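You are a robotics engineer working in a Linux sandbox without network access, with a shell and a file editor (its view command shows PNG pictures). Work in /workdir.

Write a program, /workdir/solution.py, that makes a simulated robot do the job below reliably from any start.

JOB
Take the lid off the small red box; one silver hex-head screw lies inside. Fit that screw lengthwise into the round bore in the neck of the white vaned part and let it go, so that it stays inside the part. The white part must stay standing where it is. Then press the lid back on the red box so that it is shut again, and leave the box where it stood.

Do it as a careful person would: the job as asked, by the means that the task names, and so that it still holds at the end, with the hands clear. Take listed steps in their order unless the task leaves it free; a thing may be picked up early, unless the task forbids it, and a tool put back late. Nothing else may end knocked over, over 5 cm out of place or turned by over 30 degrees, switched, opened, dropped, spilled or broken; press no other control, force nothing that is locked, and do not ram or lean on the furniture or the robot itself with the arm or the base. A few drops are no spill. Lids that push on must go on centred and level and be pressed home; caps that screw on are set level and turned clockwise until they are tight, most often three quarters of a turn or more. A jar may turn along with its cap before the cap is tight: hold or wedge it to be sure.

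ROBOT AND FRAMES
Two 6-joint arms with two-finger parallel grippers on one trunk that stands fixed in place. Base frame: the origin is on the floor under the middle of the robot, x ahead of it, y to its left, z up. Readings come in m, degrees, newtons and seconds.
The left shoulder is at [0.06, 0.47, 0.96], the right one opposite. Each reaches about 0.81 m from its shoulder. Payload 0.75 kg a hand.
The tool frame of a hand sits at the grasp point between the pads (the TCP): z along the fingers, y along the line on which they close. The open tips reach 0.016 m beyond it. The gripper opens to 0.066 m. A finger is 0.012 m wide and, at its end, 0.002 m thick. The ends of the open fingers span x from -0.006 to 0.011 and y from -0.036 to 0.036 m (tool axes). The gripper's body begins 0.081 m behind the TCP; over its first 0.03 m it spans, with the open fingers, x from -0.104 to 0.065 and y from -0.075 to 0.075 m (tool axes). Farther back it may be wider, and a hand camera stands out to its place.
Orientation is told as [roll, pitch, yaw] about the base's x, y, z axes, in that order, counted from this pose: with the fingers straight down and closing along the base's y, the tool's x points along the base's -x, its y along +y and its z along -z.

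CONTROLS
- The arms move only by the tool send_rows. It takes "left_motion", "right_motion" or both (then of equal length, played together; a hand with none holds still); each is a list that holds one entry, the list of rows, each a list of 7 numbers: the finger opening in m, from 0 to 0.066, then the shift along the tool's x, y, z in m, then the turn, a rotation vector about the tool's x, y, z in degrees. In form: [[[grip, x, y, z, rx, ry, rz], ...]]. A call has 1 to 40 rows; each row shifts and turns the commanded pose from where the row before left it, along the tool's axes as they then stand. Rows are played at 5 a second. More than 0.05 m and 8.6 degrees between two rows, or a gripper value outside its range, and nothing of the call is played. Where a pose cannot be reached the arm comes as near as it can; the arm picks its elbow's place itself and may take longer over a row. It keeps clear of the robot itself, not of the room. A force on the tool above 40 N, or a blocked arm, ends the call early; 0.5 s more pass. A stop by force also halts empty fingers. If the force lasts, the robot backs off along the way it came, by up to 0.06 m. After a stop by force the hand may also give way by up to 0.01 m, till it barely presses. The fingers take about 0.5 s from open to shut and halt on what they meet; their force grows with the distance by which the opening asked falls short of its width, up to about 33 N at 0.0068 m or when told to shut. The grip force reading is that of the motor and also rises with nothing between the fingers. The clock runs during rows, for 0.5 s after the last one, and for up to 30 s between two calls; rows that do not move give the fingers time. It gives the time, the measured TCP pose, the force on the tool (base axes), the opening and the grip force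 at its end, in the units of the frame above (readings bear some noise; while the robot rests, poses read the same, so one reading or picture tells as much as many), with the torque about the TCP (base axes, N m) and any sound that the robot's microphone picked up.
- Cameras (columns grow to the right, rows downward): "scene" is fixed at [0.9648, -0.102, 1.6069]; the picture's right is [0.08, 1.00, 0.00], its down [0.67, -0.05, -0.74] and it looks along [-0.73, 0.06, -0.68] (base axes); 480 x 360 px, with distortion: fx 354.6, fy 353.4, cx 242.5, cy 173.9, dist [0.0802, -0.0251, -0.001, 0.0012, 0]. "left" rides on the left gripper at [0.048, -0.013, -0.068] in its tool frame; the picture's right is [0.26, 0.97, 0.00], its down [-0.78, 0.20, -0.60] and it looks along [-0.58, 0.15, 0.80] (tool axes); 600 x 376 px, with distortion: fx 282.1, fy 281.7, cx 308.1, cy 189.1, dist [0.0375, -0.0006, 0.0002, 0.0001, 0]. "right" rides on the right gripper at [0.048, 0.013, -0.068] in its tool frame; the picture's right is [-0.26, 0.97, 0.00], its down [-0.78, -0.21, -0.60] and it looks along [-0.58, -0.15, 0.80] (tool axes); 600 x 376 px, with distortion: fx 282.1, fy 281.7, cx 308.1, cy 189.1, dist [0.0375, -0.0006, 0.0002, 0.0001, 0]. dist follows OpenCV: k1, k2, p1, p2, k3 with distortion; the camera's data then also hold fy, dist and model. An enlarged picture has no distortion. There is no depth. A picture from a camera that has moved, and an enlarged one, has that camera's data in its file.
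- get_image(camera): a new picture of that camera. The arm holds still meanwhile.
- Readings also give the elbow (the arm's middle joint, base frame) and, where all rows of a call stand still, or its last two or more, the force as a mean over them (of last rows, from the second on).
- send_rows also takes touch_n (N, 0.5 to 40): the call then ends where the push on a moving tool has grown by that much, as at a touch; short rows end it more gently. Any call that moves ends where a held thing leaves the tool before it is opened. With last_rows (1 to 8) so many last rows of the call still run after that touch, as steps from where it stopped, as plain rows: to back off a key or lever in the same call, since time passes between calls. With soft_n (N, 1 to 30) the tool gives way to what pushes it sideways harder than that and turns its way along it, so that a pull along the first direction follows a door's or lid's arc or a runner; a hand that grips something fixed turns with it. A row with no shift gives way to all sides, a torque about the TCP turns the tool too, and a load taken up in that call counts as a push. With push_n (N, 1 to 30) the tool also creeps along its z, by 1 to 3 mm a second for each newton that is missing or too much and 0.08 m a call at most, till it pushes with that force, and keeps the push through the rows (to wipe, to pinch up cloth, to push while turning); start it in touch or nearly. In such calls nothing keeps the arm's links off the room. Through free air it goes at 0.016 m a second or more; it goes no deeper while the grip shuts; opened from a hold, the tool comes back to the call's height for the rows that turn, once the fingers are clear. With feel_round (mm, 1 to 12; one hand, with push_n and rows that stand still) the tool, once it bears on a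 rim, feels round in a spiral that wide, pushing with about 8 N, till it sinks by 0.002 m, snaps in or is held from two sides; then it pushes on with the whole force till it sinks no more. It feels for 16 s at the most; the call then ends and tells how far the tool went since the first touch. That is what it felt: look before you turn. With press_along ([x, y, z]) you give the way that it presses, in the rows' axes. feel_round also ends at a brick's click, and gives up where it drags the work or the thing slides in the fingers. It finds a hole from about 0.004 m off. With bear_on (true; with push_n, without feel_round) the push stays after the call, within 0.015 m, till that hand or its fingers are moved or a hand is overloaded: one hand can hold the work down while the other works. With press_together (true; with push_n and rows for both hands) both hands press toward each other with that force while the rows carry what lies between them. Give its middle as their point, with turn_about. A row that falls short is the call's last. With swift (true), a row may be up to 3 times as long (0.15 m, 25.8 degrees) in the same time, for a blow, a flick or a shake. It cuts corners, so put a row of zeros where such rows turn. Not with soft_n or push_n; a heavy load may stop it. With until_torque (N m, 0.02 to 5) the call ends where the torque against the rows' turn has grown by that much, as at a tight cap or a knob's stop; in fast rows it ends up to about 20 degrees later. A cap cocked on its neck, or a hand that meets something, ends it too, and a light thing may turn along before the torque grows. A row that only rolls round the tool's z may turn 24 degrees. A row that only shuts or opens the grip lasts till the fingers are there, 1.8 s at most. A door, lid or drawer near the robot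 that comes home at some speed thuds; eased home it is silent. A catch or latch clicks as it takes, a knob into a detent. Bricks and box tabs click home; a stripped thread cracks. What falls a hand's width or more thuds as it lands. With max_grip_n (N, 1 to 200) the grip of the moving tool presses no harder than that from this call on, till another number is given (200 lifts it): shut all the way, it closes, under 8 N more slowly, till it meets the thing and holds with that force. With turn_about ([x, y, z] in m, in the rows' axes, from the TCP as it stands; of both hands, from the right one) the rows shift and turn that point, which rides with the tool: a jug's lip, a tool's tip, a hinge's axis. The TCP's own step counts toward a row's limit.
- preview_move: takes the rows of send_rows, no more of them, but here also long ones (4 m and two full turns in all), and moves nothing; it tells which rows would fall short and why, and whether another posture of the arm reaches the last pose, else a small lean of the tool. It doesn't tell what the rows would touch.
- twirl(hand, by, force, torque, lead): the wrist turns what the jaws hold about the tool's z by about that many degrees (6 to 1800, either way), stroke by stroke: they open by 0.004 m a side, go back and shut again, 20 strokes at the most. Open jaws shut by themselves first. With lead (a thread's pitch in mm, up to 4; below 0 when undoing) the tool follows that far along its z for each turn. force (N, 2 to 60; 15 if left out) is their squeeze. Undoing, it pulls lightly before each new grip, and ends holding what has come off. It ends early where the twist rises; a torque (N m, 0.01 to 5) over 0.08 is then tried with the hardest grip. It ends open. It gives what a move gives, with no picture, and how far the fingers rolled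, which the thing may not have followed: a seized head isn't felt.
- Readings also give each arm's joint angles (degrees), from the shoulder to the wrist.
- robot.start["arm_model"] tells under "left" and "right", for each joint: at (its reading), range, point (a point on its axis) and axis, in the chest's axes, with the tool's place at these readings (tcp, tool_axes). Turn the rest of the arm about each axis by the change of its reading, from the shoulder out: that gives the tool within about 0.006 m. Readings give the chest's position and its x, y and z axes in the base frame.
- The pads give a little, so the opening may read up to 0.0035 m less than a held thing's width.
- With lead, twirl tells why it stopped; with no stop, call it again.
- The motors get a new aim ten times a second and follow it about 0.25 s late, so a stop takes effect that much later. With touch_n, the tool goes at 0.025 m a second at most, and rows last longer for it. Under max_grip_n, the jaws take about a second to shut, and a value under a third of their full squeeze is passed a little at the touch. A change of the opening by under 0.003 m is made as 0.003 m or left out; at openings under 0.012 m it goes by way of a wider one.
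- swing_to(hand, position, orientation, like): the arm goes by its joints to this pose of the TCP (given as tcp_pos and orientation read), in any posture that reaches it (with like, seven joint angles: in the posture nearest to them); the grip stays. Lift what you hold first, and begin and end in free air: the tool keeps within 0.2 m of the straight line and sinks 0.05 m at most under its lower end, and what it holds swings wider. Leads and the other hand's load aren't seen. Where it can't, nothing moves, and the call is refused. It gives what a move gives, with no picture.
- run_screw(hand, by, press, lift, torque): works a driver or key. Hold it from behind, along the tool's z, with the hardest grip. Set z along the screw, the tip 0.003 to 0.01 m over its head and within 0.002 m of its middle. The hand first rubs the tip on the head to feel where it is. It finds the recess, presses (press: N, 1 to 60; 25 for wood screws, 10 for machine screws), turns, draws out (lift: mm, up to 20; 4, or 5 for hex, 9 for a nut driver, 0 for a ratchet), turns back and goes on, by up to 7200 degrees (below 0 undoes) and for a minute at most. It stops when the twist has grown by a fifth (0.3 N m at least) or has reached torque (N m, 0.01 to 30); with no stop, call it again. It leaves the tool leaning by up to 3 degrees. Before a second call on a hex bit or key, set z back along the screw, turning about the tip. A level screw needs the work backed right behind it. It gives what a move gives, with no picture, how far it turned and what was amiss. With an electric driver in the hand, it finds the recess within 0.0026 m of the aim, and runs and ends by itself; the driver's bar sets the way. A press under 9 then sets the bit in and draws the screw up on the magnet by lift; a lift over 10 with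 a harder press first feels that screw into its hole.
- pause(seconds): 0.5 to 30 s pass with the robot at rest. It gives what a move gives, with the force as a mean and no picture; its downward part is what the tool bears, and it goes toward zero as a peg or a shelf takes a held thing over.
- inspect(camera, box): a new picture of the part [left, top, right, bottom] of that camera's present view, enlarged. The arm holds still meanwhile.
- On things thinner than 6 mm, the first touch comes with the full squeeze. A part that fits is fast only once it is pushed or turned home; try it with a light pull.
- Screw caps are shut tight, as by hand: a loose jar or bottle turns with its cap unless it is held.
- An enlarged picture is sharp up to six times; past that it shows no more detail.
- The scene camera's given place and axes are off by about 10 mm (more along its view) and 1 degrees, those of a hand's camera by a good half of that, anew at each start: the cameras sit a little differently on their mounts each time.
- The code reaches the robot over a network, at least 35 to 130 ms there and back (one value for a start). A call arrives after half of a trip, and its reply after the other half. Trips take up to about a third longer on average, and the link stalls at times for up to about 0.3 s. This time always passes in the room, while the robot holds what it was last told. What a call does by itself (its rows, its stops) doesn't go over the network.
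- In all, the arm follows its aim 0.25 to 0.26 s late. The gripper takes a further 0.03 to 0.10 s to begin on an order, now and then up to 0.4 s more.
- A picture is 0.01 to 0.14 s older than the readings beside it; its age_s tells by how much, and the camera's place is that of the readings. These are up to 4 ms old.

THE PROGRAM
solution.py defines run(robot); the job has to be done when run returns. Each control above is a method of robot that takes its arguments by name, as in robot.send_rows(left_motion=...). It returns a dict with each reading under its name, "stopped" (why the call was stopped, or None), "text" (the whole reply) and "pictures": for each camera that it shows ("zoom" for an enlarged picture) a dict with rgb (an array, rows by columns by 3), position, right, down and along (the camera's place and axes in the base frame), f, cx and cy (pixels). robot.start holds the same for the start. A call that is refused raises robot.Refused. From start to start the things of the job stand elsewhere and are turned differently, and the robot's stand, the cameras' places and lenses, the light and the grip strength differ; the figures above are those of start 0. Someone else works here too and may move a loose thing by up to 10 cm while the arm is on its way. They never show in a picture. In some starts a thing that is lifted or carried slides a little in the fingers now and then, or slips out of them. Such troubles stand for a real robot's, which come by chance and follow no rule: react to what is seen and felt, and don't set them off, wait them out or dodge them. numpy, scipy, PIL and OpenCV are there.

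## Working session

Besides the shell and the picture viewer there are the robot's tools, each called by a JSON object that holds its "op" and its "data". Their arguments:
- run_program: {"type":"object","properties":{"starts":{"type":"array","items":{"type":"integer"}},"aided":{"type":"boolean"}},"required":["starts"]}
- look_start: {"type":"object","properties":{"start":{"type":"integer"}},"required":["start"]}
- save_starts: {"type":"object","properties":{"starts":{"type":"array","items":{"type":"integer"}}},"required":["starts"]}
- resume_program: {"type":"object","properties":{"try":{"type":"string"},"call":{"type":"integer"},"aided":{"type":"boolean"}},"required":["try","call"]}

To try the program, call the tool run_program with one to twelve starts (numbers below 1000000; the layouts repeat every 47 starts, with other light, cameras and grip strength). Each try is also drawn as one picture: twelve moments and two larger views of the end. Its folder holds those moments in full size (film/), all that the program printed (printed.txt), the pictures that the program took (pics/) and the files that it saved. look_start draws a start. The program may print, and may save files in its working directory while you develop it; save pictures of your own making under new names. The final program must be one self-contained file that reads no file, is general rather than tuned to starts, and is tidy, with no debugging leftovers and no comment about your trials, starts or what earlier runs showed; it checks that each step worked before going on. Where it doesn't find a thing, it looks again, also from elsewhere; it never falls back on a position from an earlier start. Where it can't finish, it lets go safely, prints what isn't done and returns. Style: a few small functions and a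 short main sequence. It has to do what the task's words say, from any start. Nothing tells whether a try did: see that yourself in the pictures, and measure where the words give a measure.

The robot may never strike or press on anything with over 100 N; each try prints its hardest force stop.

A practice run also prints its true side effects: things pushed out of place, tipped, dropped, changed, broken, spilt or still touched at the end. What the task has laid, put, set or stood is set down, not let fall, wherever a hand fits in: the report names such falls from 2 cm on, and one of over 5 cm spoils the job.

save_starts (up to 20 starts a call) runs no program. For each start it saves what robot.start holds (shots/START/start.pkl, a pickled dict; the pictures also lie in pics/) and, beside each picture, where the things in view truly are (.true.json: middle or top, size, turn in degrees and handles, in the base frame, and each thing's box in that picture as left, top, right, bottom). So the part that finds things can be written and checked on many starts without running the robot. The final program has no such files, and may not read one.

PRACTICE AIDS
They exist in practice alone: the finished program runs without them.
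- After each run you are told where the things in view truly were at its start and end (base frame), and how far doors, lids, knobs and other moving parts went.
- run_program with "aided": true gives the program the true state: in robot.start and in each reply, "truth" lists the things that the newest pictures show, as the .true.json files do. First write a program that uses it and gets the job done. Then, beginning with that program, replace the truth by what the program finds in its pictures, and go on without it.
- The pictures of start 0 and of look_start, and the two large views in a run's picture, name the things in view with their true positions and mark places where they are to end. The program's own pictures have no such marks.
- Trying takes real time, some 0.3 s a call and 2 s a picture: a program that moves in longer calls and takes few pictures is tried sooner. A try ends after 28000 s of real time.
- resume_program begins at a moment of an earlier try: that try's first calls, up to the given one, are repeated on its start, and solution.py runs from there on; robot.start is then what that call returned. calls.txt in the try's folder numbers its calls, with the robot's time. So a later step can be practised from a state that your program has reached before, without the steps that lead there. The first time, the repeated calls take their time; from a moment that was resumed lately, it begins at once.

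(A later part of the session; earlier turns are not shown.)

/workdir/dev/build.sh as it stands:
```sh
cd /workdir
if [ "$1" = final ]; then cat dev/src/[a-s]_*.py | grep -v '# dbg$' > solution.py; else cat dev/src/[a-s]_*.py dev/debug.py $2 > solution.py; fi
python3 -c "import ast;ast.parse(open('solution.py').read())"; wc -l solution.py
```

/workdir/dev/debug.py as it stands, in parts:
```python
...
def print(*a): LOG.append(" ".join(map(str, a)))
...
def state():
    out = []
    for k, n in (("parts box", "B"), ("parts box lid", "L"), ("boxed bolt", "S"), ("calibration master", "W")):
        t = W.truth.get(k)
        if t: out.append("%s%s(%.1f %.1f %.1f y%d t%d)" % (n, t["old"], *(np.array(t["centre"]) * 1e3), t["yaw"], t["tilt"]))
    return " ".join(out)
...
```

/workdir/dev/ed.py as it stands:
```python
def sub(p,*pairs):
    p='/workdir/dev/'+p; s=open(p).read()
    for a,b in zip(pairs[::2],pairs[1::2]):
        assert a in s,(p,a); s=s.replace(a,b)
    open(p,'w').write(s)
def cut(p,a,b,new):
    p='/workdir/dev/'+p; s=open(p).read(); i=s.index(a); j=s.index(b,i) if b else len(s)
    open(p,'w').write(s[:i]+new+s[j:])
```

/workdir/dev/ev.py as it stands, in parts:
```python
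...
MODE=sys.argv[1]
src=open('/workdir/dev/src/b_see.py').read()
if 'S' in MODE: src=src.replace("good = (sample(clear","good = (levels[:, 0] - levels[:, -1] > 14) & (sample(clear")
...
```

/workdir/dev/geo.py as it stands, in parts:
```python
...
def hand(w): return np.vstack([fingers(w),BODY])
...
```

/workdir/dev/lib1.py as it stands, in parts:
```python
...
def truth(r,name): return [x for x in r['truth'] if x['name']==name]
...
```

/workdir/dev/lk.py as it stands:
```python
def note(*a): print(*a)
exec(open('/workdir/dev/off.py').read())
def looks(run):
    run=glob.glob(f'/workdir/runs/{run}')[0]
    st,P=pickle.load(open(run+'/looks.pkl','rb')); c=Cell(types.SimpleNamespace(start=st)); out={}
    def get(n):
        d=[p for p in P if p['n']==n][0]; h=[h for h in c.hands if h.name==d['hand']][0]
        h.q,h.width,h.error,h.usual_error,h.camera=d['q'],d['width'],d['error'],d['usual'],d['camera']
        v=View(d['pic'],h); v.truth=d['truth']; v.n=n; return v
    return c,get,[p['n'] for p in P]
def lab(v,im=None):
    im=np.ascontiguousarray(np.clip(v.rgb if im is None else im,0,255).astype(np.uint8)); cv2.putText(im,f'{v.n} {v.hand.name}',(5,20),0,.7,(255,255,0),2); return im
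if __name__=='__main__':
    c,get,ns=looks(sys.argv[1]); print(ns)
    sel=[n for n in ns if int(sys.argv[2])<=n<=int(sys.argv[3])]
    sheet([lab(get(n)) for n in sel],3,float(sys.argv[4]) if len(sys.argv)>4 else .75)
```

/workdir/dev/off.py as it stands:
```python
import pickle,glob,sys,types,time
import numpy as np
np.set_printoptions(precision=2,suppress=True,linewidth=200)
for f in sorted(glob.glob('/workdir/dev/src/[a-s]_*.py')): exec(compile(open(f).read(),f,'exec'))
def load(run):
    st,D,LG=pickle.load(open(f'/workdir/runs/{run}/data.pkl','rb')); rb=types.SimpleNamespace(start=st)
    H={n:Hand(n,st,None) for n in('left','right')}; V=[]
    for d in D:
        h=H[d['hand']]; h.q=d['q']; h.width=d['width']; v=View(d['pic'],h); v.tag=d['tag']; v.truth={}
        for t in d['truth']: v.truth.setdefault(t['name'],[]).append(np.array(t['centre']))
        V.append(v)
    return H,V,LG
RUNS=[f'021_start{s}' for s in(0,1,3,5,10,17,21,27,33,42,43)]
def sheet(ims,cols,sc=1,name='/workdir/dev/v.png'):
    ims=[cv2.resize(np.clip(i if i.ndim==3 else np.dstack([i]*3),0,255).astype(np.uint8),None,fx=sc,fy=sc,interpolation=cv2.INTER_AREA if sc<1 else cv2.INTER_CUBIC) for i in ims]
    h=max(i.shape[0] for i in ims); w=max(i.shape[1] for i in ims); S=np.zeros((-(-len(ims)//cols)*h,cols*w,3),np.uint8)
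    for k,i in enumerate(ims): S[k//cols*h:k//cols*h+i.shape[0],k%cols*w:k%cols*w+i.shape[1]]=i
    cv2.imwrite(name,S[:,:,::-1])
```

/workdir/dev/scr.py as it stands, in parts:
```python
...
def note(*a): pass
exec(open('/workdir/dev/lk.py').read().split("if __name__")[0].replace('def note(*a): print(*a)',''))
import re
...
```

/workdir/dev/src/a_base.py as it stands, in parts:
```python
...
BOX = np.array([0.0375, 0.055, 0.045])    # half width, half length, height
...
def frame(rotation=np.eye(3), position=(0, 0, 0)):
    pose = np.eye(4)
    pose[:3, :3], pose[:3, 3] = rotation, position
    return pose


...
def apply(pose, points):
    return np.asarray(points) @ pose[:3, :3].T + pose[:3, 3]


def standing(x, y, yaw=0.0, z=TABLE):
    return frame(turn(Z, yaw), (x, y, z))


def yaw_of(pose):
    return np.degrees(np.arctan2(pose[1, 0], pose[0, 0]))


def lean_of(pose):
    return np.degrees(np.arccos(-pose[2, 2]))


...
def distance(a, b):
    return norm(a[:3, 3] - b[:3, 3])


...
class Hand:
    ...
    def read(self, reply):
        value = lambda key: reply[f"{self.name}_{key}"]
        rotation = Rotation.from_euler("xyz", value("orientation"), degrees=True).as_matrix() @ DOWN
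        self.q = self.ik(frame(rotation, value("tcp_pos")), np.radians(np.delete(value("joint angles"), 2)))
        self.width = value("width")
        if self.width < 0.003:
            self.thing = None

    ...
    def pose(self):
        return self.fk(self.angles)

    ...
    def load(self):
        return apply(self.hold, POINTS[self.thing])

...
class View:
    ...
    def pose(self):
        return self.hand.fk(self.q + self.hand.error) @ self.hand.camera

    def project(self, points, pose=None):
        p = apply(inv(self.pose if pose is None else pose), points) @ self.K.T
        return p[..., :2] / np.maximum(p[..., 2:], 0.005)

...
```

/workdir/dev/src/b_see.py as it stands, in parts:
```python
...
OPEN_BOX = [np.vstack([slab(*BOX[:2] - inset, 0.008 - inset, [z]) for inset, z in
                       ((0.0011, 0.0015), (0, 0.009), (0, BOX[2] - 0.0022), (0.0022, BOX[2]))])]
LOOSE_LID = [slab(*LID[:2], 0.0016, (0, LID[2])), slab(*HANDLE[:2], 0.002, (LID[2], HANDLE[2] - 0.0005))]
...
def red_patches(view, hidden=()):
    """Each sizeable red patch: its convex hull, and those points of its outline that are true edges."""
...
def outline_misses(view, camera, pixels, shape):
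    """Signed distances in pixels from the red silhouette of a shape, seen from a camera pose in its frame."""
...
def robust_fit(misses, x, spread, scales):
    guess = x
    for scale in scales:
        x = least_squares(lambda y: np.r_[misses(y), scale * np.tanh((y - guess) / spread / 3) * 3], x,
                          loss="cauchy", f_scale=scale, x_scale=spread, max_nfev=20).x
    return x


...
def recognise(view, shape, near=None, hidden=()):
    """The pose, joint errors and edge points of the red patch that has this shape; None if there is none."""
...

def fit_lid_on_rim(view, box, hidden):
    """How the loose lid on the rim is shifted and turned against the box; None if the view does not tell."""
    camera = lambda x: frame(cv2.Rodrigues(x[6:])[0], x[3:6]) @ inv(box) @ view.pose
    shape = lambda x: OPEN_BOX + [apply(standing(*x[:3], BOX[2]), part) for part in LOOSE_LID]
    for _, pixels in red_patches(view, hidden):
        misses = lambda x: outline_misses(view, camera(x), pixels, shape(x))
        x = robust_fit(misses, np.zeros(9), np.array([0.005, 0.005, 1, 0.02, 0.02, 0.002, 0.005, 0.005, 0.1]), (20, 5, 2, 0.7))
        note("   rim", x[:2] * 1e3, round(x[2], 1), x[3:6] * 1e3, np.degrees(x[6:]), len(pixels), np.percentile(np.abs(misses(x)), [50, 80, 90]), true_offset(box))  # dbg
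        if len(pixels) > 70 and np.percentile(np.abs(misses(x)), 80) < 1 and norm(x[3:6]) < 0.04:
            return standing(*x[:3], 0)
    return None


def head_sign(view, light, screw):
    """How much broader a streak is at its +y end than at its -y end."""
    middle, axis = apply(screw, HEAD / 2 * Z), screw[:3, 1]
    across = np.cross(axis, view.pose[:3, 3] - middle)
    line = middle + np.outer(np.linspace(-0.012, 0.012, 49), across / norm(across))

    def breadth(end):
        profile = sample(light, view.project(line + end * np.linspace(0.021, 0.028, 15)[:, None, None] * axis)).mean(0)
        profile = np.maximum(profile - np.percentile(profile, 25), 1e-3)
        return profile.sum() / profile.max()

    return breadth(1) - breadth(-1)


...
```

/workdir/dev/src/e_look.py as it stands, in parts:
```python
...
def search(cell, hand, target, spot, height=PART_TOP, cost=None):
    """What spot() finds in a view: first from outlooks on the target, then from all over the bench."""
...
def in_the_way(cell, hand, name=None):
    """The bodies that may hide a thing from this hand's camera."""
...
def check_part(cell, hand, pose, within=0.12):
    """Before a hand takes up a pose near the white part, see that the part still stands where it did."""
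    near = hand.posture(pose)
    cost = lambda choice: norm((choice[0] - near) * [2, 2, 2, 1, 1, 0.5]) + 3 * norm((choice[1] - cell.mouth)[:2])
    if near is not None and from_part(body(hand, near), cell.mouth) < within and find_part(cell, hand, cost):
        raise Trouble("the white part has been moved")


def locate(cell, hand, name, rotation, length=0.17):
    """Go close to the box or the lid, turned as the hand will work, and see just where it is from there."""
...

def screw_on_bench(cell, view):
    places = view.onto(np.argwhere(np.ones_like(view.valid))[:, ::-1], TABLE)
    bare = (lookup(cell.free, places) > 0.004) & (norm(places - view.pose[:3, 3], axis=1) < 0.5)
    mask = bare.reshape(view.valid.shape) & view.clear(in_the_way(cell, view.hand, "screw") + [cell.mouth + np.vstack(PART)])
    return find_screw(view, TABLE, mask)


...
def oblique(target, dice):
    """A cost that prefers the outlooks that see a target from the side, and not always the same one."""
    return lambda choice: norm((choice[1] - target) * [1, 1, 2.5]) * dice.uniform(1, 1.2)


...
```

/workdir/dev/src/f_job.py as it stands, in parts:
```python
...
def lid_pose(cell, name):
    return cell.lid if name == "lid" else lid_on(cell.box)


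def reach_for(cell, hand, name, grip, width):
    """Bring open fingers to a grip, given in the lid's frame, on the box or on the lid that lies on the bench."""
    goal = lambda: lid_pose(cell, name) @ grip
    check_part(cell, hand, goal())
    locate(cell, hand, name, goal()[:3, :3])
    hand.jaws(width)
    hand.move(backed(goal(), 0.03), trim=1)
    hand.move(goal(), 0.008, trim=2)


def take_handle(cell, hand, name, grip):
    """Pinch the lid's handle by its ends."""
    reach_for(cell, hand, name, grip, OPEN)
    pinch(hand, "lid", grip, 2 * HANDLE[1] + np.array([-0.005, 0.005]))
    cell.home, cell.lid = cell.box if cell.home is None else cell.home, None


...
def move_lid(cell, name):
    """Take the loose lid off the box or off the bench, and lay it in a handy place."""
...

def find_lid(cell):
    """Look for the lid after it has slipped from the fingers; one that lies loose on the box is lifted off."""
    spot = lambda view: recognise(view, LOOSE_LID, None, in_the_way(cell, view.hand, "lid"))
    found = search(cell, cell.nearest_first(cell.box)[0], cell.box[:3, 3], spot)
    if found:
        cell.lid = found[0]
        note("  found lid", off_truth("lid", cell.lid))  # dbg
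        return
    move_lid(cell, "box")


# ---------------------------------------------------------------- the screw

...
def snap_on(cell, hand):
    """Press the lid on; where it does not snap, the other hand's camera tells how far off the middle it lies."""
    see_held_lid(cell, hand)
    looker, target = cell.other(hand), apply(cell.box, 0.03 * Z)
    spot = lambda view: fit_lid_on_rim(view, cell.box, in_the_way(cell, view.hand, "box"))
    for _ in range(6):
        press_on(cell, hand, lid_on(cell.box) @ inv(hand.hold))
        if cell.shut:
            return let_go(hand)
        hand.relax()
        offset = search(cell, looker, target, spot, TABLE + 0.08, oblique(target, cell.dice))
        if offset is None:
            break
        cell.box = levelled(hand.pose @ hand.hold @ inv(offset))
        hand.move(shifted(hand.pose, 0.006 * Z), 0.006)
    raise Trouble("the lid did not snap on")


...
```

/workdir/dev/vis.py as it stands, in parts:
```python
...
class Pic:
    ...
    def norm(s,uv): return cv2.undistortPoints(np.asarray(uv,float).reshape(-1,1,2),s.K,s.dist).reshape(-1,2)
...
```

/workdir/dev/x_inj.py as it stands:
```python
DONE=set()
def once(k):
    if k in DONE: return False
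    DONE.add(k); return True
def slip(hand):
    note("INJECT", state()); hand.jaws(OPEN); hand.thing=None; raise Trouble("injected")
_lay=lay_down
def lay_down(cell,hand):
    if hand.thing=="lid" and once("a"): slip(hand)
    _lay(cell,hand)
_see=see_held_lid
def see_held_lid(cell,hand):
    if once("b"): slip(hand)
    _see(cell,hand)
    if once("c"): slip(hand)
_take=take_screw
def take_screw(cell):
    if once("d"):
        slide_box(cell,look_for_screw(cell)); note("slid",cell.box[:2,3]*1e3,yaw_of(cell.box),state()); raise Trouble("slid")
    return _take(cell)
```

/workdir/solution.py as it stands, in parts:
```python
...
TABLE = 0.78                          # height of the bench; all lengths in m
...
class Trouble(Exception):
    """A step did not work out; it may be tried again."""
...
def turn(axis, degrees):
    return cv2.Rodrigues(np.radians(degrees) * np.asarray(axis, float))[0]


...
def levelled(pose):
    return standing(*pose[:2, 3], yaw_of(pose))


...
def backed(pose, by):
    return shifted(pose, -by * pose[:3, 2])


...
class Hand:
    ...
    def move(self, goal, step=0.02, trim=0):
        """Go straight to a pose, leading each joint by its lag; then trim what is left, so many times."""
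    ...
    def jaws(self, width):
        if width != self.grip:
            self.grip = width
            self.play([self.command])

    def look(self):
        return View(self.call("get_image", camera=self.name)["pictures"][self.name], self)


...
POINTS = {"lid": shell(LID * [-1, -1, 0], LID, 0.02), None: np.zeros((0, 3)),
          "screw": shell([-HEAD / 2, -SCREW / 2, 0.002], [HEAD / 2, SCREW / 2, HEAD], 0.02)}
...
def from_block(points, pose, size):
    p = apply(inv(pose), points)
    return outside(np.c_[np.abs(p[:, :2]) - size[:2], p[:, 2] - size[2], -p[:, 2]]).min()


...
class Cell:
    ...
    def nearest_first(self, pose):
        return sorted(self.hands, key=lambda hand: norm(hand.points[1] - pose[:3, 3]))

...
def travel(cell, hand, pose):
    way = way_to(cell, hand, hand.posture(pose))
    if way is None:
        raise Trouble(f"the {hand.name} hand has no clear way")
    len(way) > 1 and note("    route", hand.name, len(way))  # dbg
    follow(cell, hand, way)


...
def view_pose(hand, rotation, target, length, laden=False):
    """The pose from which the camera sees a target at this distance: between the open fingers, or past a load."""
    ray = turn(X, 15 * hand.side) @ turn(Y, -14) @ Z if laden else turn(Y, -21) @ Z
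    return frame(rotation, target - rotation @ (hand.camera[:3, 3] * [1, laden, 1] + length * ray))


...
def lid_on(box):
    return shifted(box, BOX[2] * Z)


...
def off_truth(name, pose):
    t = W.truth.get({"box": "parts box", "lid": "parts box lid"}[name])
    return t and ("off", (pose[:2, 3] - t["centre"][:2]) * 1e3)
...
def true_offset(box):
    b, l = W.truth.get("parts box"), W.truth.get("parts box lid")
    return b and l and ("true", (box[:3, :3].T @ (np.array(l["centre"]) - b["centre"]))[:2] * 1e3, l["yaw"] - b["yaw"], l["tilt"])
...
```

```bash
cd /workdir; for s in 168 173 174 175; do echo "== $s"; grep -E "INJECT|^[a-zN]|TEXT|slid|on wall|found lid|done|poor" runs/131_start$s/log.txt | sed -E 's/W~?\([^)]*\)//; s/\.0\b//g; s/ +/ /g' | cut -c1-150; done
```

```text
== 168
 43 done survey B(545 -50 802 y-90 t0) L~(545 -50 835 y-90 t0) 
take_lid_off: something has moved beside the white part
 53 done clear_hands B(545 -50 802 y-90 t0) L~(545 -50 835 y-90 t0) 
 TEXT 95 heard: pop
100 INJECT B(474 -16 802 y-87 t0) L(458 12 877 y-90 t1) 
take_lid_off: injected
120 done clear_hands B(473 -27 802 y-88 t0) L~(457 2 835 y-91 t0) 
take_lid_off: the box is not to be seen
226 done clear_hands B(473 -27 802 y-88 t0) L~(457 2 835 y-91 t0) S(473 -9 793 y-89 t0) 
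take_lid_off: the box is not to be seen
340 done clear_hands B(473 -27 802 y-88 t0) L~(457 2 835 y-91 t0) S(473 -9 793 y-89 t0) 
take_lid_off: the box is not where it was
435 done clear_hands B(473 -27 802 y-88 t0) L~(457 2 835 y-91 t0) S(473 -9 793 y-89 t0) 
take_lid_off: the box is not where it was
515 done clear_hands B(473 -27 802 y-88 t0) L~(457 2 835 y-91 t0) S(473 -9 793 y-89 t0) 
531 found lid ('off', array([22.8, 19.4]))
531 done take_lid_off B(473 -27 802 y-88 t0) L~(457 2 835 y-91 t0) S~(473 -9 793 y-89 t0) 
fit_screw: the screw is not to be seen
582 done clear_hands B(473 -27 802 y-88 t0) L~(457 2 835 y-91 t0) S(473 -9 793 y-89 t0) 
fit_screw: the screw is not to be seen
632 done clear_hands B(473 -27 802 y-88 t0) L~(457 2 835 y-91 t0) S(473 -9 793 y-89 t0) 
fit_screw: the screw is not to be seen
682 done clear_hands B(473 -27 802 y-88 t0) L~(457 2 835 y-91 t0) S(473 -9 793 y-89 t0) 
fit_screw: the screw is not to be seen
733 done clear_hands B(473 -27 802 y-88 t0) L~(457 2 835 y-91 t0) S(473 -9 793 y-89 t0) 
fit_screw: the screw is not to be seen
784 done clear_hands B(473 -27 802 y-88 t0) L~(457 2 835 y-91 t0) S(473 -9 793 y-89 t0) 
fit_screw: the screw is not to be seen
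835 done clear_hands B(473 -27 802 y-88 t0) L~(457 2 835 y-91 t0) S(473 -9 793 y-89 t0) 
fit_screw: the screw is not to be seen
886 done clear_hands B(473 -27 802 y-88 t0) L~(457 2 835 y-91 t0) S(473 -9 793 y-89 t0) 
Not done: fit_screw
put_lid_on: the box is not to be seen
943 done clear_hands B(473 -27 802 y-88 t0) L~(457 2 835 y-91 t0) S(473 -9 793 y-89 t0) 
put_lid_on: the box is not to be seen
1000 done clear_hands B(473 -27 802 y-88 t0) L~(457 2 835 y-91 t0) S(473 -9 793 y-89 t0) 
put_lid_on: the box is not to be seen
1057 done clear_hands B(473 -27 802 y-88 t0) L~(457 2 835 y-91 t0) S(473 -9 793 y-89 t0) 
put_lid_on: the box is not to be seen
1114 done clear_hands B(473 -27 802 y-88 t0) L~(457 2 835 y-91 t0) S(473 -9 793 y-89 t0) 
put_lid_on: the box is not to be seen
1171 done clear_hands B(473 -27 802 y-88 t0) L~(457 2 835 y-91 t0) S(473 -9 793 y-89 t0) 
put_lid_on: the box is not to be seen
1228 done clear_hands B(473 -27 802 y-88 t0) L~(457 2 835 y-91 t0) S(473 -9 793 y-89 t0) 
put_lid_on: the box is not to be seen
1285 done clear_hands B(473 -27 802 y-88 t0) L~(457 2 835 y-91 t0) S(473 -9 793 y-89 t0) 
Not done: put_lid_on
1287 done clear_hands B(473 -27 802 y-88 t0) L~(457 2 835 y-91 t0) S(473 -9 793 y-89 t0) 
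cpu 159 sim 3124 calls 1287
== 173
 44 done survey B(380 -87 802 y-90 t0) L(380 -87 835 y-90 t0) 
 TEXT 85 heard: pop
 90 INJECT B(329 -51 802 y-91 t0) L(322 -62 870 y-90 t1) 
take_lid_off: injected
101 done clear_hands B(329 -51 802 y-91 t0) L(322 -62 835 y-90 t0) 
take_lid_off: the box is not where it was
171 done clear_hands B(329 -51 802 y-91 t0) L(322 -62 835 y-90 t0) S~(328 -40 793 y-89 t0) 
243 done take_lid_off B(329 -50 802 y-91 t0) L(316 -227 790 y-91 t0) S~(328 -40 793 y-89 t0) 
246 slide right [-30. 0.] 0 [-36. 3. 4.] 0
259 on wall 0.0021 B(330 -50 803 y-91 t0) L(316 -227 790 y-91 t0) S(329 -39 793 y-89 t0) 
263 slid [305.5 -50.6] -0.6909912218322095 B(302 -52 802 y-90 t0) L(316 -227 790 y-91 t0) S(302 -41 793 y-89 t0) 
fit_screw: slid
267 done clear_hands B(302 -52 802 y-90 t0) L(316 -227 790 y-91 t0) S(302 -41 793 y-89 t0) 
323 done fit_screw B(303 -52 802 y-91 t0) L(316 -227 790 y-91 t0) S(331 163 834 y-110 t94) 
342 INJECT B(303 -52 802 y-91 t0) L(317 -226 809 y-91 t0) S~(331 163 834 y-110 t94) 
put_lid_on: injected
348 done clear_hands B(303 -52 802 y-91 t0) L(317 -227 790 y-91 t0) S~(331 163 834 y-110 t94) 
356 found lid ('off', array([4.4, 2.6]))
377 INJECT B(303 -52 802 y-91 t0) L(288 -42 875 y-91 t1) S~(331 163 834 y-110 t94) 
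put_lid_on: injected
381 done clear_hands B(303 -52 802 y-91 t0) L(287 -42 835 y-91 t0) S~(331 163 834 y-110 t94) 
put_lid_on: the box is not where it was
452 done clear_hands B(303 -52 802 y-91 t0) L(287 -42 835 y-91 t0) S~(331 163 834 y-110 t94) 
457 found lid ('off', array([ 5.1, 26.5]))
put_lid_on: the box is not to be seen
523 done clear_hands B(303 -52 802 y-91 t0) L(287 -42 835 y-91 t0) S~(331 163 834 y-110 t94) 
put_lid_on: the box is not to be seen
581 done clear_hands B(303 -52 802 y-91 t0) L(287 -42 835 y-91 t0) S~(331 163 834 y-110 t94) 
put_lid_on: the box is not where it was
615 done clear_hands B(303 -52 802 y-91 t0) L(287 -42 835 y-91 t0) S~(331 163 834 y-110 t94) 
put_lid_on: the box is not where it was
640 done clear_hands B(303 -52 802 y-91 t0) L(287 -42 835 y-91 t0) S~(331 163 834 y-110 t94) 
Not done: put_lid_on
642 done clear_hands B(303 -52 802 y-91 t0) L(287 -42 835 y-91 t0) S~(331 163 834 y-110 t94) 
cpu 47 sim 1372.8 calls 642
== 174
 71 done survey B(430 -234 802 y-90 t0) L(430 -234 835 y-90 t0) 
 TEXT 134 heard: pop
139 INJECT B(500 -93 802 y-75 t0) L(488 -79 876 y-70 t1) 
take_lid_off: injected
149 done clear_hands B(500 -93 802 y-75 t0) L~(488 -79 835 y-70 t0) 
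take_lid_off: the box is not where it was
244 done clear_hands B(500 -93 802 y-75 t0) L~(488 -79 835 y-70 t0) 
take_lid_off: the box is not where it was
327 done clear_hands B(500 -93 802 y-75 t0) L~(488 -79 835 y-70 t0) 
take_lid_off: the box is not where it was
411 done clear_hands B(500 -93 802 y-75 t0) L~(488 -79 835 y-70 t0) 
take_lid_off: the box is not where it was
500 done clear_hands B(500 -93 802 y-75 t0) L~(488 -79 835 y-70 t0) 
take_lid_off: the box is not where it was
590 done clear_hands B(500 -93 802 y-75 t0) L~(488 -79 835 y-70 t0) 
take_lid_off: the box is not where it was
673 done clear_hands B(500 -93 802 y-75 t0) L~(488 -79 835 y-70 t0) 
Not done: take_lid_off
put_lid_on: the box is not where it was
773 done clear_hands B(500 -93 802 y-75 t0) L~(488 -79 835 y-70 t0) 
put_lid_on: the box is not where it was
863 done clear_hands B(500 -93 802 y-75 t0) L~(488 -79 835 y-70 t0) 
put_lid_on: the box is not where it was
975 done clear_hands B(500 -93 802 y-75 t0) L~(488 -79 835 y-70 t0) 
put_lid_on: the box is not where it was
1047 done clear_hands B(500 -93 802 y-75 t0) L~(488 -79 835 y-70 t0) 
put_lid_on: the box is not where it was
1144 done clear_hands B(500 -93 802 y-75 t0) L~(488 -79 835 y-70 t0) 
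put_lid_on: the box is not where it was
1231 done clear_hands B(500 -93 802 y-75 t0) L~(488 -79 835 y-70 t0) 
put_lid_on: the fingers missed the lid
1307 done clear_hands B(500 -93 802 y-75 t0) L~(489 -83 835 y-70 t0) 
Not done: put_lid_on
1309 done clear_hands B(500 -93 802 y-75 t0) L~(489 -83 835 y-70 t0) 
cpu 109 sim 2882.2 calls 1309
== 175
 47 done survey B(430 -141 802 y-90 t0) L(430 -141 835 y-90 t0) 
take_lid_off: something has moved beside the white part
 87 done clear_hands B(432 -139 802 y-69 t0) L(432 -139 835 y-69 t0) 
 TEXT 147 heard: pop
152 INJECT B(446 -144 802 y-48 t0) L(436 -133 874 y-51 t1) 
take_lid_off: injected
170 done clear_hands B(446 -144 802 y-48 t0) L(436 -132 835 y-51 t0) 
take_lid_off: the box is not where it was
250 done clear_hands B(446 -144 802 y-48 t0) L(436 -132 835 y-51 t0) 
take_lid_off: the box is not where it was
315 done clear_hands B(446 -144 802 y-48 t0) L(436 -132 835 y-51 t0) 
363 found lid ('off', array([28.6, 34.1]))
363 done take_lid_off B(446 -144 802 y-48 t0) L(436 -132 835 y-51 t0) 
fit_screw: the screw is not to be seen
415 done clear_hands B(446 -144 802 y-48 t0) L(436 -132 835 y-51 t0) 
fit_screw: the screw is not to be seen
467 done clear_hands B(446 -144 802 y-48 t0) L(436 -132 835 y-51 t0) 
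fit_screw: the screw is not to be seen
519 done clear_hands B(446 -144 802 y-48 t0) L(436 -132 835 y-51 t0) 
fit_screw: the screw is not to be seen
571 done clear_hands B(446 -144 802 y-48 t0) L(436 -132 835 y-51 t0) 
fit_screw: the screw is not to be seen
623 done clear_hands B(446 -144 802 y-48 t0) L(436 -132 835 y-51 t0) 
fit_screw: the screw is not to be seen
675 done clear_hands B(446 -144 802 y-48 t0) L(436 -132 835 y-51 t0) 
fit_screw: the screw is not to be seen
727 done clear_hands B(446 -144 802 y-48 t0) L(436 -132 835 y-51 t0) 
Not done: fit_screw
put_lid_on: the box is not where it was
732 done clear_hands B(446 -144 802 y-48 t0) L(436 -132 835 y-51 t0) 
put_lid_on: the lid is not to be seen
812 done clear_hands B(446 -144 802 y-48 t0) L(436 -132 835 y-51 t0) 
put_lid_on: the lid is not to be seen
887 done clear_hands B(446 -144 802 y-48 t0) L(436 -132 835 y-51 t0) 
put_lid_on: the lid is not to be seen
971 done clear_hands B(446 -144 802 y-48 t0) L(436 -132 835 y-51 t0) 
put_lid_on: the lid is not to be seen
1056 done clear_hands B(446 -144 802 y-48 t0) L(436 -132 835 y-51 t0) 
put_lid_on: the box is not where it was
1089 done clear_hands B(446 -144 802 y-48 t0) L(436 -132 835 y-51 t0) 
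put_lid_on: the lid is not to be seen
1171 done clear_hands B(446 -144 802 y-48 t0) L(436 -132 835 y-51 t0) 
Not done: put_lid_on
1173 done clear_hands B(446 -144 802 y-48 t0) L(436 -132 835 y-51 t0) 
cpu 102 sim 2595.7 calls 1173
```

```bash
cd /workdir && ls -d runs/*_start* | wc -l; grep -h "left the tool" runs/*_start*/log.txt runs/*_start*/printed.txt 2>/dev/null | grep -v TEXT | sed -E 's/stopped in row [0-9]+ \((left|right) hand\)//' | sort | uniq -c; grep -h "held lid" runs/1[12]*_start*/log.txt | awk '{$1="";print}' | cut -c1-60 | sort -k3 | awk 'NR%6==0' | head -30; grep -l "handle slipped\|lid is not in the hand\|lid came off" runs/*/log.txt
```

```text
265
      1 <run_path>.Trouble: : the held thing left the tool; the commanded pose is now the measured one
      1 A B [ 1.8 -4.1 -2.5] A [-4.5 -0.7 20.4] B(802 t0) L(835 t1) heard: pop : the held thing left the tool; the commanded pose is now the measured one
      1 A B [-18.4  -5.2  -6.6] A [-5.2 -1.7 10.8] B(802 t0) L(835 t0) : the held thing left the tool; the commanded pose is now the measured one
      3 Not done: take_lid_off : the held thing left the tool; the commanded pose is now the measured one
      1 RESULT trouble 62 35 : the held thing left the tool; the commanded pose is now the measured one
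      4 STOP : the held thing left the tool; the commanded pose is now the measured one
      1 clear_hands: : the held thing left the tool; the commanded pose is now the measured one
      1 close l 27.2 p [ 0.345  -0.0648  0.8021] err 0 f [ 0.7 -0.7  1.3] w 0.0 20.3 : the held thing left the tool; the commanded pose is now the measured one
      2 drop: : the held thing left the tool; the commanded pose is now the measured one
      6 fit_screw: : the held thing left the tool; the commanded pose is now the measured
      2 fit_screw: : the held thing left the tool; the commanded pose is now the measured 
     15 fit_screw: : the held thing left the tool; the commanded pose is now the measured one
     18 take: : the held thing left the tool; the commanded pose is now the measured one
      1 take_lid_off: : the held thing left the tool; the commanded pose is now the measured one
 held lid [ 0.3 -0. -2.3] [ 0.5 0.3 -0.2] [0.1 0.2 0.3]
 held lid [ 0.6 0.1 -7.3] [-0.1 -0. 0.1] [0.1 0.1 0.2]
 held lid [ 1.1 0. -0.2] [ 0.1 -0. 0.1] [0.1 0.1 0.1]
 held lid [ 1.9 -0. 0. ] [ 0.1 0.2 -0.1] [0.1 0.1 0.2]
 held lid [-0.1 -1.4 17.8] [ 9.3 -36.7 13.9] [ 1.9 5.2 10. ]
 held lid [-0.6 -0. -5.2] [-0.1 -0.3 -0.1] [0.1 0.1 0.2]
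 held lid [-0.8 -0. -0. ] [-0. -0. 0.2] [0.1 0.1 0.1]
 held lid [-1. 0.2 -1.8] [-0.7 0.5 0. ] [0.1 0.1 0.3]
 held lid [-1.3 0.1 -0.5] [-0.5 0. -0.3] [0.1 0.2 0.3]
 held lid [-2.1 -0.1 -0.1] [ 0.2 -0.3 0. ] [0.1 0.2 0.3]
 held lid [-2.9 -0.1 -0.9] [ 0.1 -0.5 -0.1] [0.1 0.1 0.2]
 held lid [-4.6 -3.4 19.4] [ 11.7 -47.7 13.5] [ 2.3 5.9 12.4
runs/116_start104/log.txt
```

```bash
cd /workdir && grep -l "take_lid_off.*left the tool\|clear_hands.*left the tool" runs/*/log.txt runs/*/printed.txt; grep -B8 -A6 "^take_lid_off.*left the tool" $(grep -l "^take_lid_off.*left the tool" runs/*/log.txt runs/*/printed.txt | head -1) | cut -c1-170; echo; grep -n -B6 -A3 "lid is not in the hand" runs/116_start104/log.txt | cut -c1-170 | head -40; grep -h "held lid" runs/12*_start*/log.txt | awk '{print}' | sed -E 's/.*held lid \[ *([-0-9.]+) +([-0-9.]+) +([-0-9.]+) *\].*/\3/' | sort -n | tr '\n' ' '
```

```text
runs/025_start1/printed.txt
runs/025_start28/printed.txt
runs/092_start6/printed.txt
runs/110_start20/printed.txt
runs/112_start20/printed.txt
241      B(404.0 -87.0 802.0 y-119 t0) L(261.0 363.0 1101.0 y90 t17) S(410.0 -80.0 793.0 y-113 t0) W(377.0 101.0 860.0 y51 t0)
243     caution 0.6 there is no bare place for the lid
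243     caution 0.3 there is no bare place for the lid
clear_hands: there is no bare place for the lid
243      B(404.0 -87.0 802.0 y-119 t0) L(261.0 363.0 1100.0 y90 t17) S(410.0 -80.0 793.0 y-113 t0) W(377.0 101.0 860.0 y51 t0)
Not done: clear_hands
   TEXT 254 heard: thud
   TEXT 254 stopped in row 11 (left hand): the held thing left the tool; the commanded pose is now the measured one
take_lid_off: stopped in row 11 (left hand): the held thing left the tool; the commanded pose is now the measured one
254      B(404.0 -87.0 802.0 y-119 t0) L(245.0 234.0 790.0 y141 t0) S(410.0 -80.0 793.0 y-113 t0) W(377.0 101.0 860.0 y51 t0)
258 done clear_hands B(404.0 -87.0 802.0 y-119 t0) L(245.0 234.0 790.0 y141 t0) S(410.0 -80.0 793.0 y-113 t0) W(377.0 101.0 860.0 y51 t0)
275   found lid ('off', array([-1.9, -5.4]))
275 done take_lid_off B(404.0 -87.0 802.0 y-119 t0) L(245.0 234.0 790.0 y141 t0) S(410.0 -80.0 793.0 y-113 t0) W(377.0 101.0 860.0 y51 t0)
277    streak 0.0567 0.005 458
277    head -0.17

161-Not done: fit_screw
162-327 shutting left 12
163-329   located box left [24.5 14.3] -0.9 [ 0.3 -6.7 -0.  -1.1  6.2 -0.1] ('off', array([ 11.2, -38.1]))
164-331   located lid left [-3.2 -1.5] 0.2 [-0.  -0.1  0.   0.3  0.2 -0. ] ('off', array([2.9, 6.3]))
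165-338   gripped lid 0.0488 B(376.0 7.0 802.0 y-90 t0) L(371.0 165.0 790.0 y-90 t0) S(416.0 -96.0 789.0 y89 t0) W(515.0 99.0 860.0 y33 t0)
166-341 held lid [-4.6 -3.4 19.4] [ 11.7 -47.7  13.5] [ 2.3  5.9 12.4]
167:put_lid_on: the lid is not in the hand
168-341      B(417.0 -112.0 802.0 y-90 t0) L(382.0 -17.0 808.0 y0 t1) S(422.0 -186.0 789.0 y30 t0) W(515.0 99.0 860.0 y33 t0)
169-   TEXT 347 stopped in row 9 (left hand): the force on the tool passed its limit at 40 N (the readings are from after the stop); the commanded pose is now the measure
170-clear_hands: stopped in row 9 (left hand): the force on the tool passed its limit at 40 N (the readings are from after the stop); the commanded pose is now the measur
--
175-   TEXT 357 stopped in row 3 (left hand): the force on the tool passed its limit at 40 N (the readings are from after the stop); the commanded pose is now the measure
176-clear_hands: stopped in row 3 (left hand): the force on the tool passed its limit at 40 N (the readings are from after the stop); the commanded pose is now the measur
177-357      B(418.0 -114.0 802.0 y-89 t0) L(394.0 79.0 790.0 y2 t0) S(422.0 -187.0 789.0 y28 t0) W(515.0 99.0 860.0 y33 t0)
178-Not done: clear_hands
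179-357     route left 2
180-359 held lid [-0.1 -1.4 17.8] [  9.3 -36.7  13.9] [ 1.9  5.2 10. ]
181:put_lid_on: the lid is not in the hand
182-359      B(418.0 -114.0 802.0 y-89 t0) L(382.0 -19.0 821.0 y0 t2) S(422.0 -187.0 789.0 y28 t0) W(515.0 99.0 860.0 y33 t0)
183-   TEXT 364 stopped in row 3 (left hand): the force on the tool passed its limit at 40 N (the readings are from after the stop); the commanded pose is now the measure
184-clear_hands: stopped in row 3 (left hand): the force on the tool passed its limit at 40 N (the readings are from after the stop); the commanded pose is now the measur
-11.5 -11. -8.6 -8.5 -8.4 -8. -7.3 -6.5 -5.9 -5.6 -5.2 -4.5 -3.3 -3.1 -2.9 -2.6 -2.6 -2.3 -2.1 -1.8 -1.4 -1.3 -1.2 -1.2 -1.2 -1.2 -1.2 -1.1 -1.1 -1. -1. -1. -1. -0.9 -0.9 -0.7 -0.7 -0.5 -0.4 -0.4 -0.3 -0.2 -0.1 -0.1 -0.1 -0.1 -0.1 -0.1 -0.1 -0.1 -0.1 -0.1 -0. -0. -0. 0. 0. 0. 0.1 0.1 
```

```bash
cd /workdir && cat > /tmp/a.py <<'E'
def note(*a): pass
exec(open('/workdir/dev/lk.py').read().split("if __name__")[0].replace('def note(*a): print(*a)',''))
def fit(view, box, hidden,starts):
    camera = lambda x: frame(cv2.Rodrigues(x[6:])[0], x[3:6]) @ inv(box) @ view.pose
    shape = lambda x: OPEN_BOX + [apply(standing(*x[:3], BOX[2]), part) for part in LOOSE_LID]
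    out=[]
    for _, pixels in red_patches(view, hidden):
        misses = lambda x: outline_misses(view, camera(x), pixels, shape(x))
        for s in starts:
            x = robust_fit(misses, np.r_[s,np.zeros(7)], np.array([0.005, 0.005, 1, 0.02, 0.02, 0.002, 0.005, 0.005, 0.1]), (20, 5, 2, 0.7))
            out.append((np.percentile(np.abs(misses(x)), 80),len(pixels),view.pose@inv(camera(x))@standing(*x[:3],0),x))
    return out
for run,lo,hi in (('131_start168',120,520),('131_start173',101,171),('131_start173',381,640),('131_start174',149,420),('131_start175',170,320)):
    c,get,ns=looks(run); S,_,_=pickle.load(open(f'/workdir/runs/{run}/states.pkl','rb')); k=0
    for n in ns:
        if not lo<n<hi: continue
        v=get(n); box=S[n]['box']; 
        if np.abs(v.project(apply(box,.035*Z))-[300,110]).max()>110 or distance(v.pose,box)>.26: continue
        k+=1
        if k>6: break
        t=v.truth['parts box lid']; o=fit(v,box,[],[(0,0),(.02,0),(-.02,0),(0,.02),(0,-.02)])
        print(run[-3:],n,round(lean_of(v.hand.pose)),' | '.join('%.1f %s %d'%(m,(p[:2,3]-t['centre'][:2])*1e3,(yaw_of(p)-t['yaw'])%180-90) for m,l,p,x in o[:1]+[min(o,key=lambda a:a[0])]) if o else None)
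E
python3 /tmp/a.py
```

```text
168 169 12 0.9 [-5.29 -4.96] 3 | 0.2 [ 3.69 -0.6 ] 0
168 171 17 3.0 [ 13.   -25.29] -1 | 0.3 [ 2.69 -0.55] 0
168 173 18 0.4 [ 2.17 -1.83] 0 | 0.4 [ 2.15 -1.83] 0
168 175 20 1.2 [ 20.72 -27.39] 2 | 0.4 [ 2.37 -1.26] 0
168 283 12 0.1 [ 3.75 -0.43] 0 | 0.1 [ 3.74 -0.43] 0
168 285 14 0.3 [ 2.86 -0.65] 0 | 0.3 [ 2.86 -0.65] 0
173 157 0 0.3 [7.27 1.48] 0 | 0.3 [7.18 1.55] 0
173 161 14 2.3 [2.29 6.17] 0 | 0.4 [ 8.25 -0.12] 0
173 163 7 0.4 [6.37 1.43] -1 | 0.4 [6.35 1.43] -1
173 165 10 0.4 [7.65 0.04] 0 | 0.4 [7.66 0.03] 0
173 436 0 0.3 [15.4  -3.05] 0 | 0.1 [ 8.55 -1.02] 0
173 438 4 0.2 [15.17 -3.59] 0 | 0.1 [ 8.12 -0.82] 0
173 440 12 0.3 [ 5.1  -5.87] 0 | 0.2 [ 8.91 -0.85] 0
173 446 13 9.2 [8.97 2.79] 0 | 0.2 [ 7.19 -0.52] 0
173 461 0 0.3 [14.21 -5.33] 0 | 0.2 [ 8.82 -0.84] 0
173 463 10 0.2 [12.32 -7.59] 0 | 0.1 [ 7.31 -0.65] 0
174 207 12 2.8 [-11.69 -12.71] -5 | 0.3 [-6.92 -4.21] 0
174 211 2 6.0 [-7.17 -6.22] 0 | 0.2 [-6.33 -2.95] 0
174 215 9 4.5 [-11.76 -11.24] -5 | 0.3 [-6.39 -3.53] 0
174 217 8 5.0 [-13.05 -10.69] -4 | 0.3 [-6.03 -3.03] 0
174 304 12 3.7 [-11.18  -8.69] 0 | 0.3 [-5.32 -2.67] 0
174 306 10 4.2 [-12.89 -10.39] -4 | 0.3 [-6.33 -3.5 ] 0
175 219 0 2.6 [  1.2  -11.27] 1 | 0.2 [ 6.22 -0.83] 0
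175 221 2 3.2 [ -0.63 -12.97] 1 | 0.2 [ 4.86 -1.53] 1
175 223 5 3.2 [  0.02 -12.28] 1 | 0.2 [ 5.53 -2.02] 0
175 225 5 3.2 [  2.61 -11.76] 1 | 0.2 [ 5.39 -1.81] 1
175 299 0 0.2 [  2.95 -11.19] 2 | 0.2 [ 6.1  -1.62] 0
175 301 14 2.0 [  0.78 -14.02] 1 | 0.2 [ 4.31 -4.33] 1
```

```bash
cd /workdir && python3 - <<'E'
exec(open('/workdir/dev/ed.py').read())
cut('src/b_see.py','def fit_lid_on_rim(','def head_sign(','''def fit_lid_on_rim(view, box, hidden, shifts=((0, 0),)):
    """Where a view shows the box, and how the loose lid on its rim is shifted and turned; None if it does not tell."""
    camera = lambda x: frame(cv2.Rodrigues(x[6:])[0], x[3:6]) @ inv(box) @ view.pose
    shape = lambda x: OPEN_BOX + [apply(standing(*x[:3], BOX[2]), part) for part in LOOSE_LID]
    fits, spread = [], np.array([0.005, 0.005, 1, 0.02, 0.02, 0.002, 0.005, 0.005, 0.1])
    for (_, pixels), shift in product(red_patches(view, hidden), shifts):
        misses = lambda x: outline_misses(view, camera(x), pixels, shape(x))
        x = robust_fit(misses, np.r_[shift, np.zeros(7)], spread, (20, 5, 2, 0.7))
        miss = np.percentile(np.abs(misses(x)), 80)
        note("   rim", x[:2] * 1e3, round(x[2], 1), x[3:6] * 1e3, np.degrees(x[6:]), len(pixels), round(miss, 2), true_offset(box))  # dbg
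        if len(pixels) > 70 and miss < 1 and norm(x[3:6]) < 0.04:
            fits.append((miss, levelled(view.pose @ inv(camera(x))), standing(*x[:3], 0)))
    return min(fits, key=lambda fit: fit[0])[1:] if fits else None


''')
sub('src/e_look.py','''def screw_on_bench(''','''def locate_loose_lid(cell, hand, rotation):
    """Go close to the box, turned as the hand will work, and see where the lid lies that has fallen onto it."""
    askew = turn(cell.dice.normal(size=3), 4) @ rotation
    travel(cell, hand, view_pose(hand, askew, apply(cell.box, 0.035 * Z), 0.2))
    shifts = (0, 0), (0.02, 0), (-0.02, 0), (0, 0.02), (0, -0.02)
    found = fit_lid_on_rim(hand.look(), cell.box, in_the_way(cell, hand, "box"), shifts)
    if found is None:
        raise Trouble("the lid is not to be seen")
    cell.box, offset = found
    return lid_on(cell.box @ offset)


def screw_on_bench(''')
cut('src/f_job.py','def reach_for(','def take_handle(','''def reach_for(cell, hand, name, grip, width):
    """Bring open fingers to a grip, given in the lid's frame, on the box or on the lid that lies on the bench."""
    goal = lid_pose(cell, name) @ grip
    check_part(cell, hand, goal)
    if name == "box" and cell.covered and not cell.shut:
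        goal = locate_loose_lid(cell, hand, goal[:3, :3]) @ grip
    else:
        locate(cell, hand, name, goal[:3, :3])
        goal = lid_pose(cell, name) @ grip
    hand.jaws(width)
    hand.move(backed(goal, 0.03), trim=1)
    hand.move(goal, 0.008, trim=2)


''')
cut('src/f_job.py','def find_lid(','# ---------------------------------------------------------------- the screw','''def find_lid(cell):
    """Look for the lid after it has slipped from the fingers; one that lies loose on the box is lifted off."""
    cell.lid = search(cell, cell.nearest_first(cell.box)[0], cell.box[:3, 3], partial(spot_lid, cell))
    cell.lid is not None and note("  found lid", off_truth("lid", cell.lid))  # dbg
    if cell.lid is None:
        move_lid(cell, "box")


''')
sub('src/e_look.py','''def screw_on_bench(''','''def spot_lid(cell, view):
    """The lid's pose if this view shows it on the bench beside the box."""
    found = recognise(view, LOOSE_LID, None, in_the_way(cell, view.hand, "lid"))
    return found[0] if found and from_block(apply(found[0], POINTS["lid"] + 0.02 * Z), cell.box, BOX) > -0.01 else None


def screw_on_bench(''')
sub('src/f_job.py','''        offset = search(cell, looker, target, spot, TABLE + 0.08, oblique(target, cell.dice))
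        if offset is None:
            break
        cell.box = levelled(hand.pose @ hand.hold @ inv(offset))''','''        found = search(cell, looker, target, spot, TABLE + 0.08, oblique(target, cell.dice))
        if found is None:
            break
        cell.box = levelled(hand.pose @ hand.hold @ inv(found[1]))''')
E
python3 - <<'E'
s=open('/workdir/dev/x_inj.py').read()
s=s[:s.index('_take=')].replace('    if once("b"): slip(hand)\n','')+'''
_persist=persist
def persist(cell,step,attempts=3):
    if not _persist(cell,step,attempts): raise SystemError("gave up")
    return True
'''
open('/workdir/dev/x_inj2.py','w').write(s)
E
bash dev/build.sh; cat dev/x_inj2.py >> solution.py
```

```text
1736 solution.py
```

{"op": "run_program", "data": {"starts": [168,174,175], "aided": true}}

```text
start 168: the program ran to its end; ended at 777 s after 353 calls; force stops 0; side effects: none; picture: runs/132_start168/film.png
truly, at the start (base frame, m): parts box middle [0.545, -0.05, 0.802], turned -90.0 degrees; calibration master middle [0.43, 0.162, 0.86], turned 73.0 degrees; parts box lid middle [0.545, -0.05, 0.835], turned -90.0 degrees; data plug middle [0.65, 0.276, 1.226], turned -120.0 degrees; wing nut middle [0.485, 0.3, 0.79], turned -90.0 degrees
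truly, at the end (base frame, m): parts box middle [0.544, -0.05, 0.802], turned -90.0 degrees; calibration master middle [0.43, 0.162, 0.86], turned 73.0 degrees; green data cable middle [0.654, 0.341, 1.241]; data plug middle [0.65, 0.276, 1.226], turned -120.0 degrees; wing nut middle [0.485, 0.3, 0.79], turned -90.0 degrees; grey trigger cable middle [0.654, 0.332, 1.27]; trigger plug middle [0.659, 0.281, 1.268], turned -120.0 degrees
take_lid_off: injected
put_lid_on: injected
cpu 19 sim 777.0 calls 353 | B(544.0 -50.0 802.0 y-90 t0) L~(544.0 -50.0 835.0 y-90 t0) S~(434.0 163.0 834.0 y5 t94) W(430.0 162.0 860.0 y73 t0)

start 174: the program ran to its end; ended at 841 s after 397 calls; force stops 0; side effects: none; picture: runs/132_start174/film.png
truly, at the start (base frame, m): parts box middle [0.43, -0.234, 0.802], turned -90.0 degrees; calibration master middle [0.375, -0.003, 0.86], turned -166.0 degrees; grey trigger cable middle [0.604, 0.332, 1.27]; parts box lid middle [0.43, -0.234, 0.835], turned -90.0 degrees; spray can button middle [0.605, 0.665, 0.927], slid to -0.0 (shut 0.0, open 0.004)
truly, at the end (base frame, m): parts box middle [0.429, -0.235, 0.802], turned -90.0 degrees; calibration master middle [0.375, -0.003, 0.86], turned -166.0 degrees; parts box lid middle [0.429, -0.235, 0.835], turned -90.0 degrees; grey trigger cable middle [0.604, 0.332, 1.27]; wing nut middle [0.37, 0.116, 0.79], turned -90.0 degrees
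truly, parts that move: spray can button slides from 0 (shut) to 4 (open) mm: -0 at the start, -0 to -0 on the way, -0 at the end
take_lid_off: injected
put_lid_on: injected
cpu 30 sim 840.9 calls 397 | B(429.0 -235.0 802.0 y-90 t0) L(429.0 -235.0 835.0 y-90 t0) S~(373.0 -4.0 834.0 y-114 t94) W(375.0 -3.0 860.0 y-166 t0)

start 175: the program ran to its end; ended at 841 s after 403 calls; force stops 0; side effects: none; picture: runs/132_start175/film.png
truly, at the start (base frame, m): parts box middle [0.43, -0.141, 0.802], turned -90.0 degrees; calibration master middle [0.469, 0.104, 0.86], turned -176.0 degrees; parts box lid middle [0.43, -0.141, 0.835], turned -90.0 degrees; wing nut middle [0.37, 0.209, 0.79], turned -90.0 degrees; swirler casting middle [0.61, -0.135, 0.86], turned 170.0 degrees
truly, at the end (base frame, m): parts box middle [0.431, -0.14, 0.802], turned -91.0 degrees; calibration master middle [0.469, 0.104, 0.86], turned -176.0 degrees; wing nut middle [0.37, 0.209, 0.79], turned -90.0 degrees; parts box lid middle [0.431, -0.14, 0.835], turned -90.0 degrees
take_lid_off: injected
fit_screw: stopped in row 5 (right hand): the held thing left the tool; the commanded pose is now the measured
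fit_screw: stopped in row 5 (right hand): the held thing left the tool; the commanded pose is now the measured
put_lid_on: injected
cpu 20 sim 841.1 calls 403 | B(431.0 -140.0 802.0 y-91 t0) L(431.0 -140.0 835.0 y-90 t0) S~(466.0 105.0 834.0 y-180 t94) W(469.0 104.0 860.0 y-176 t0)
```

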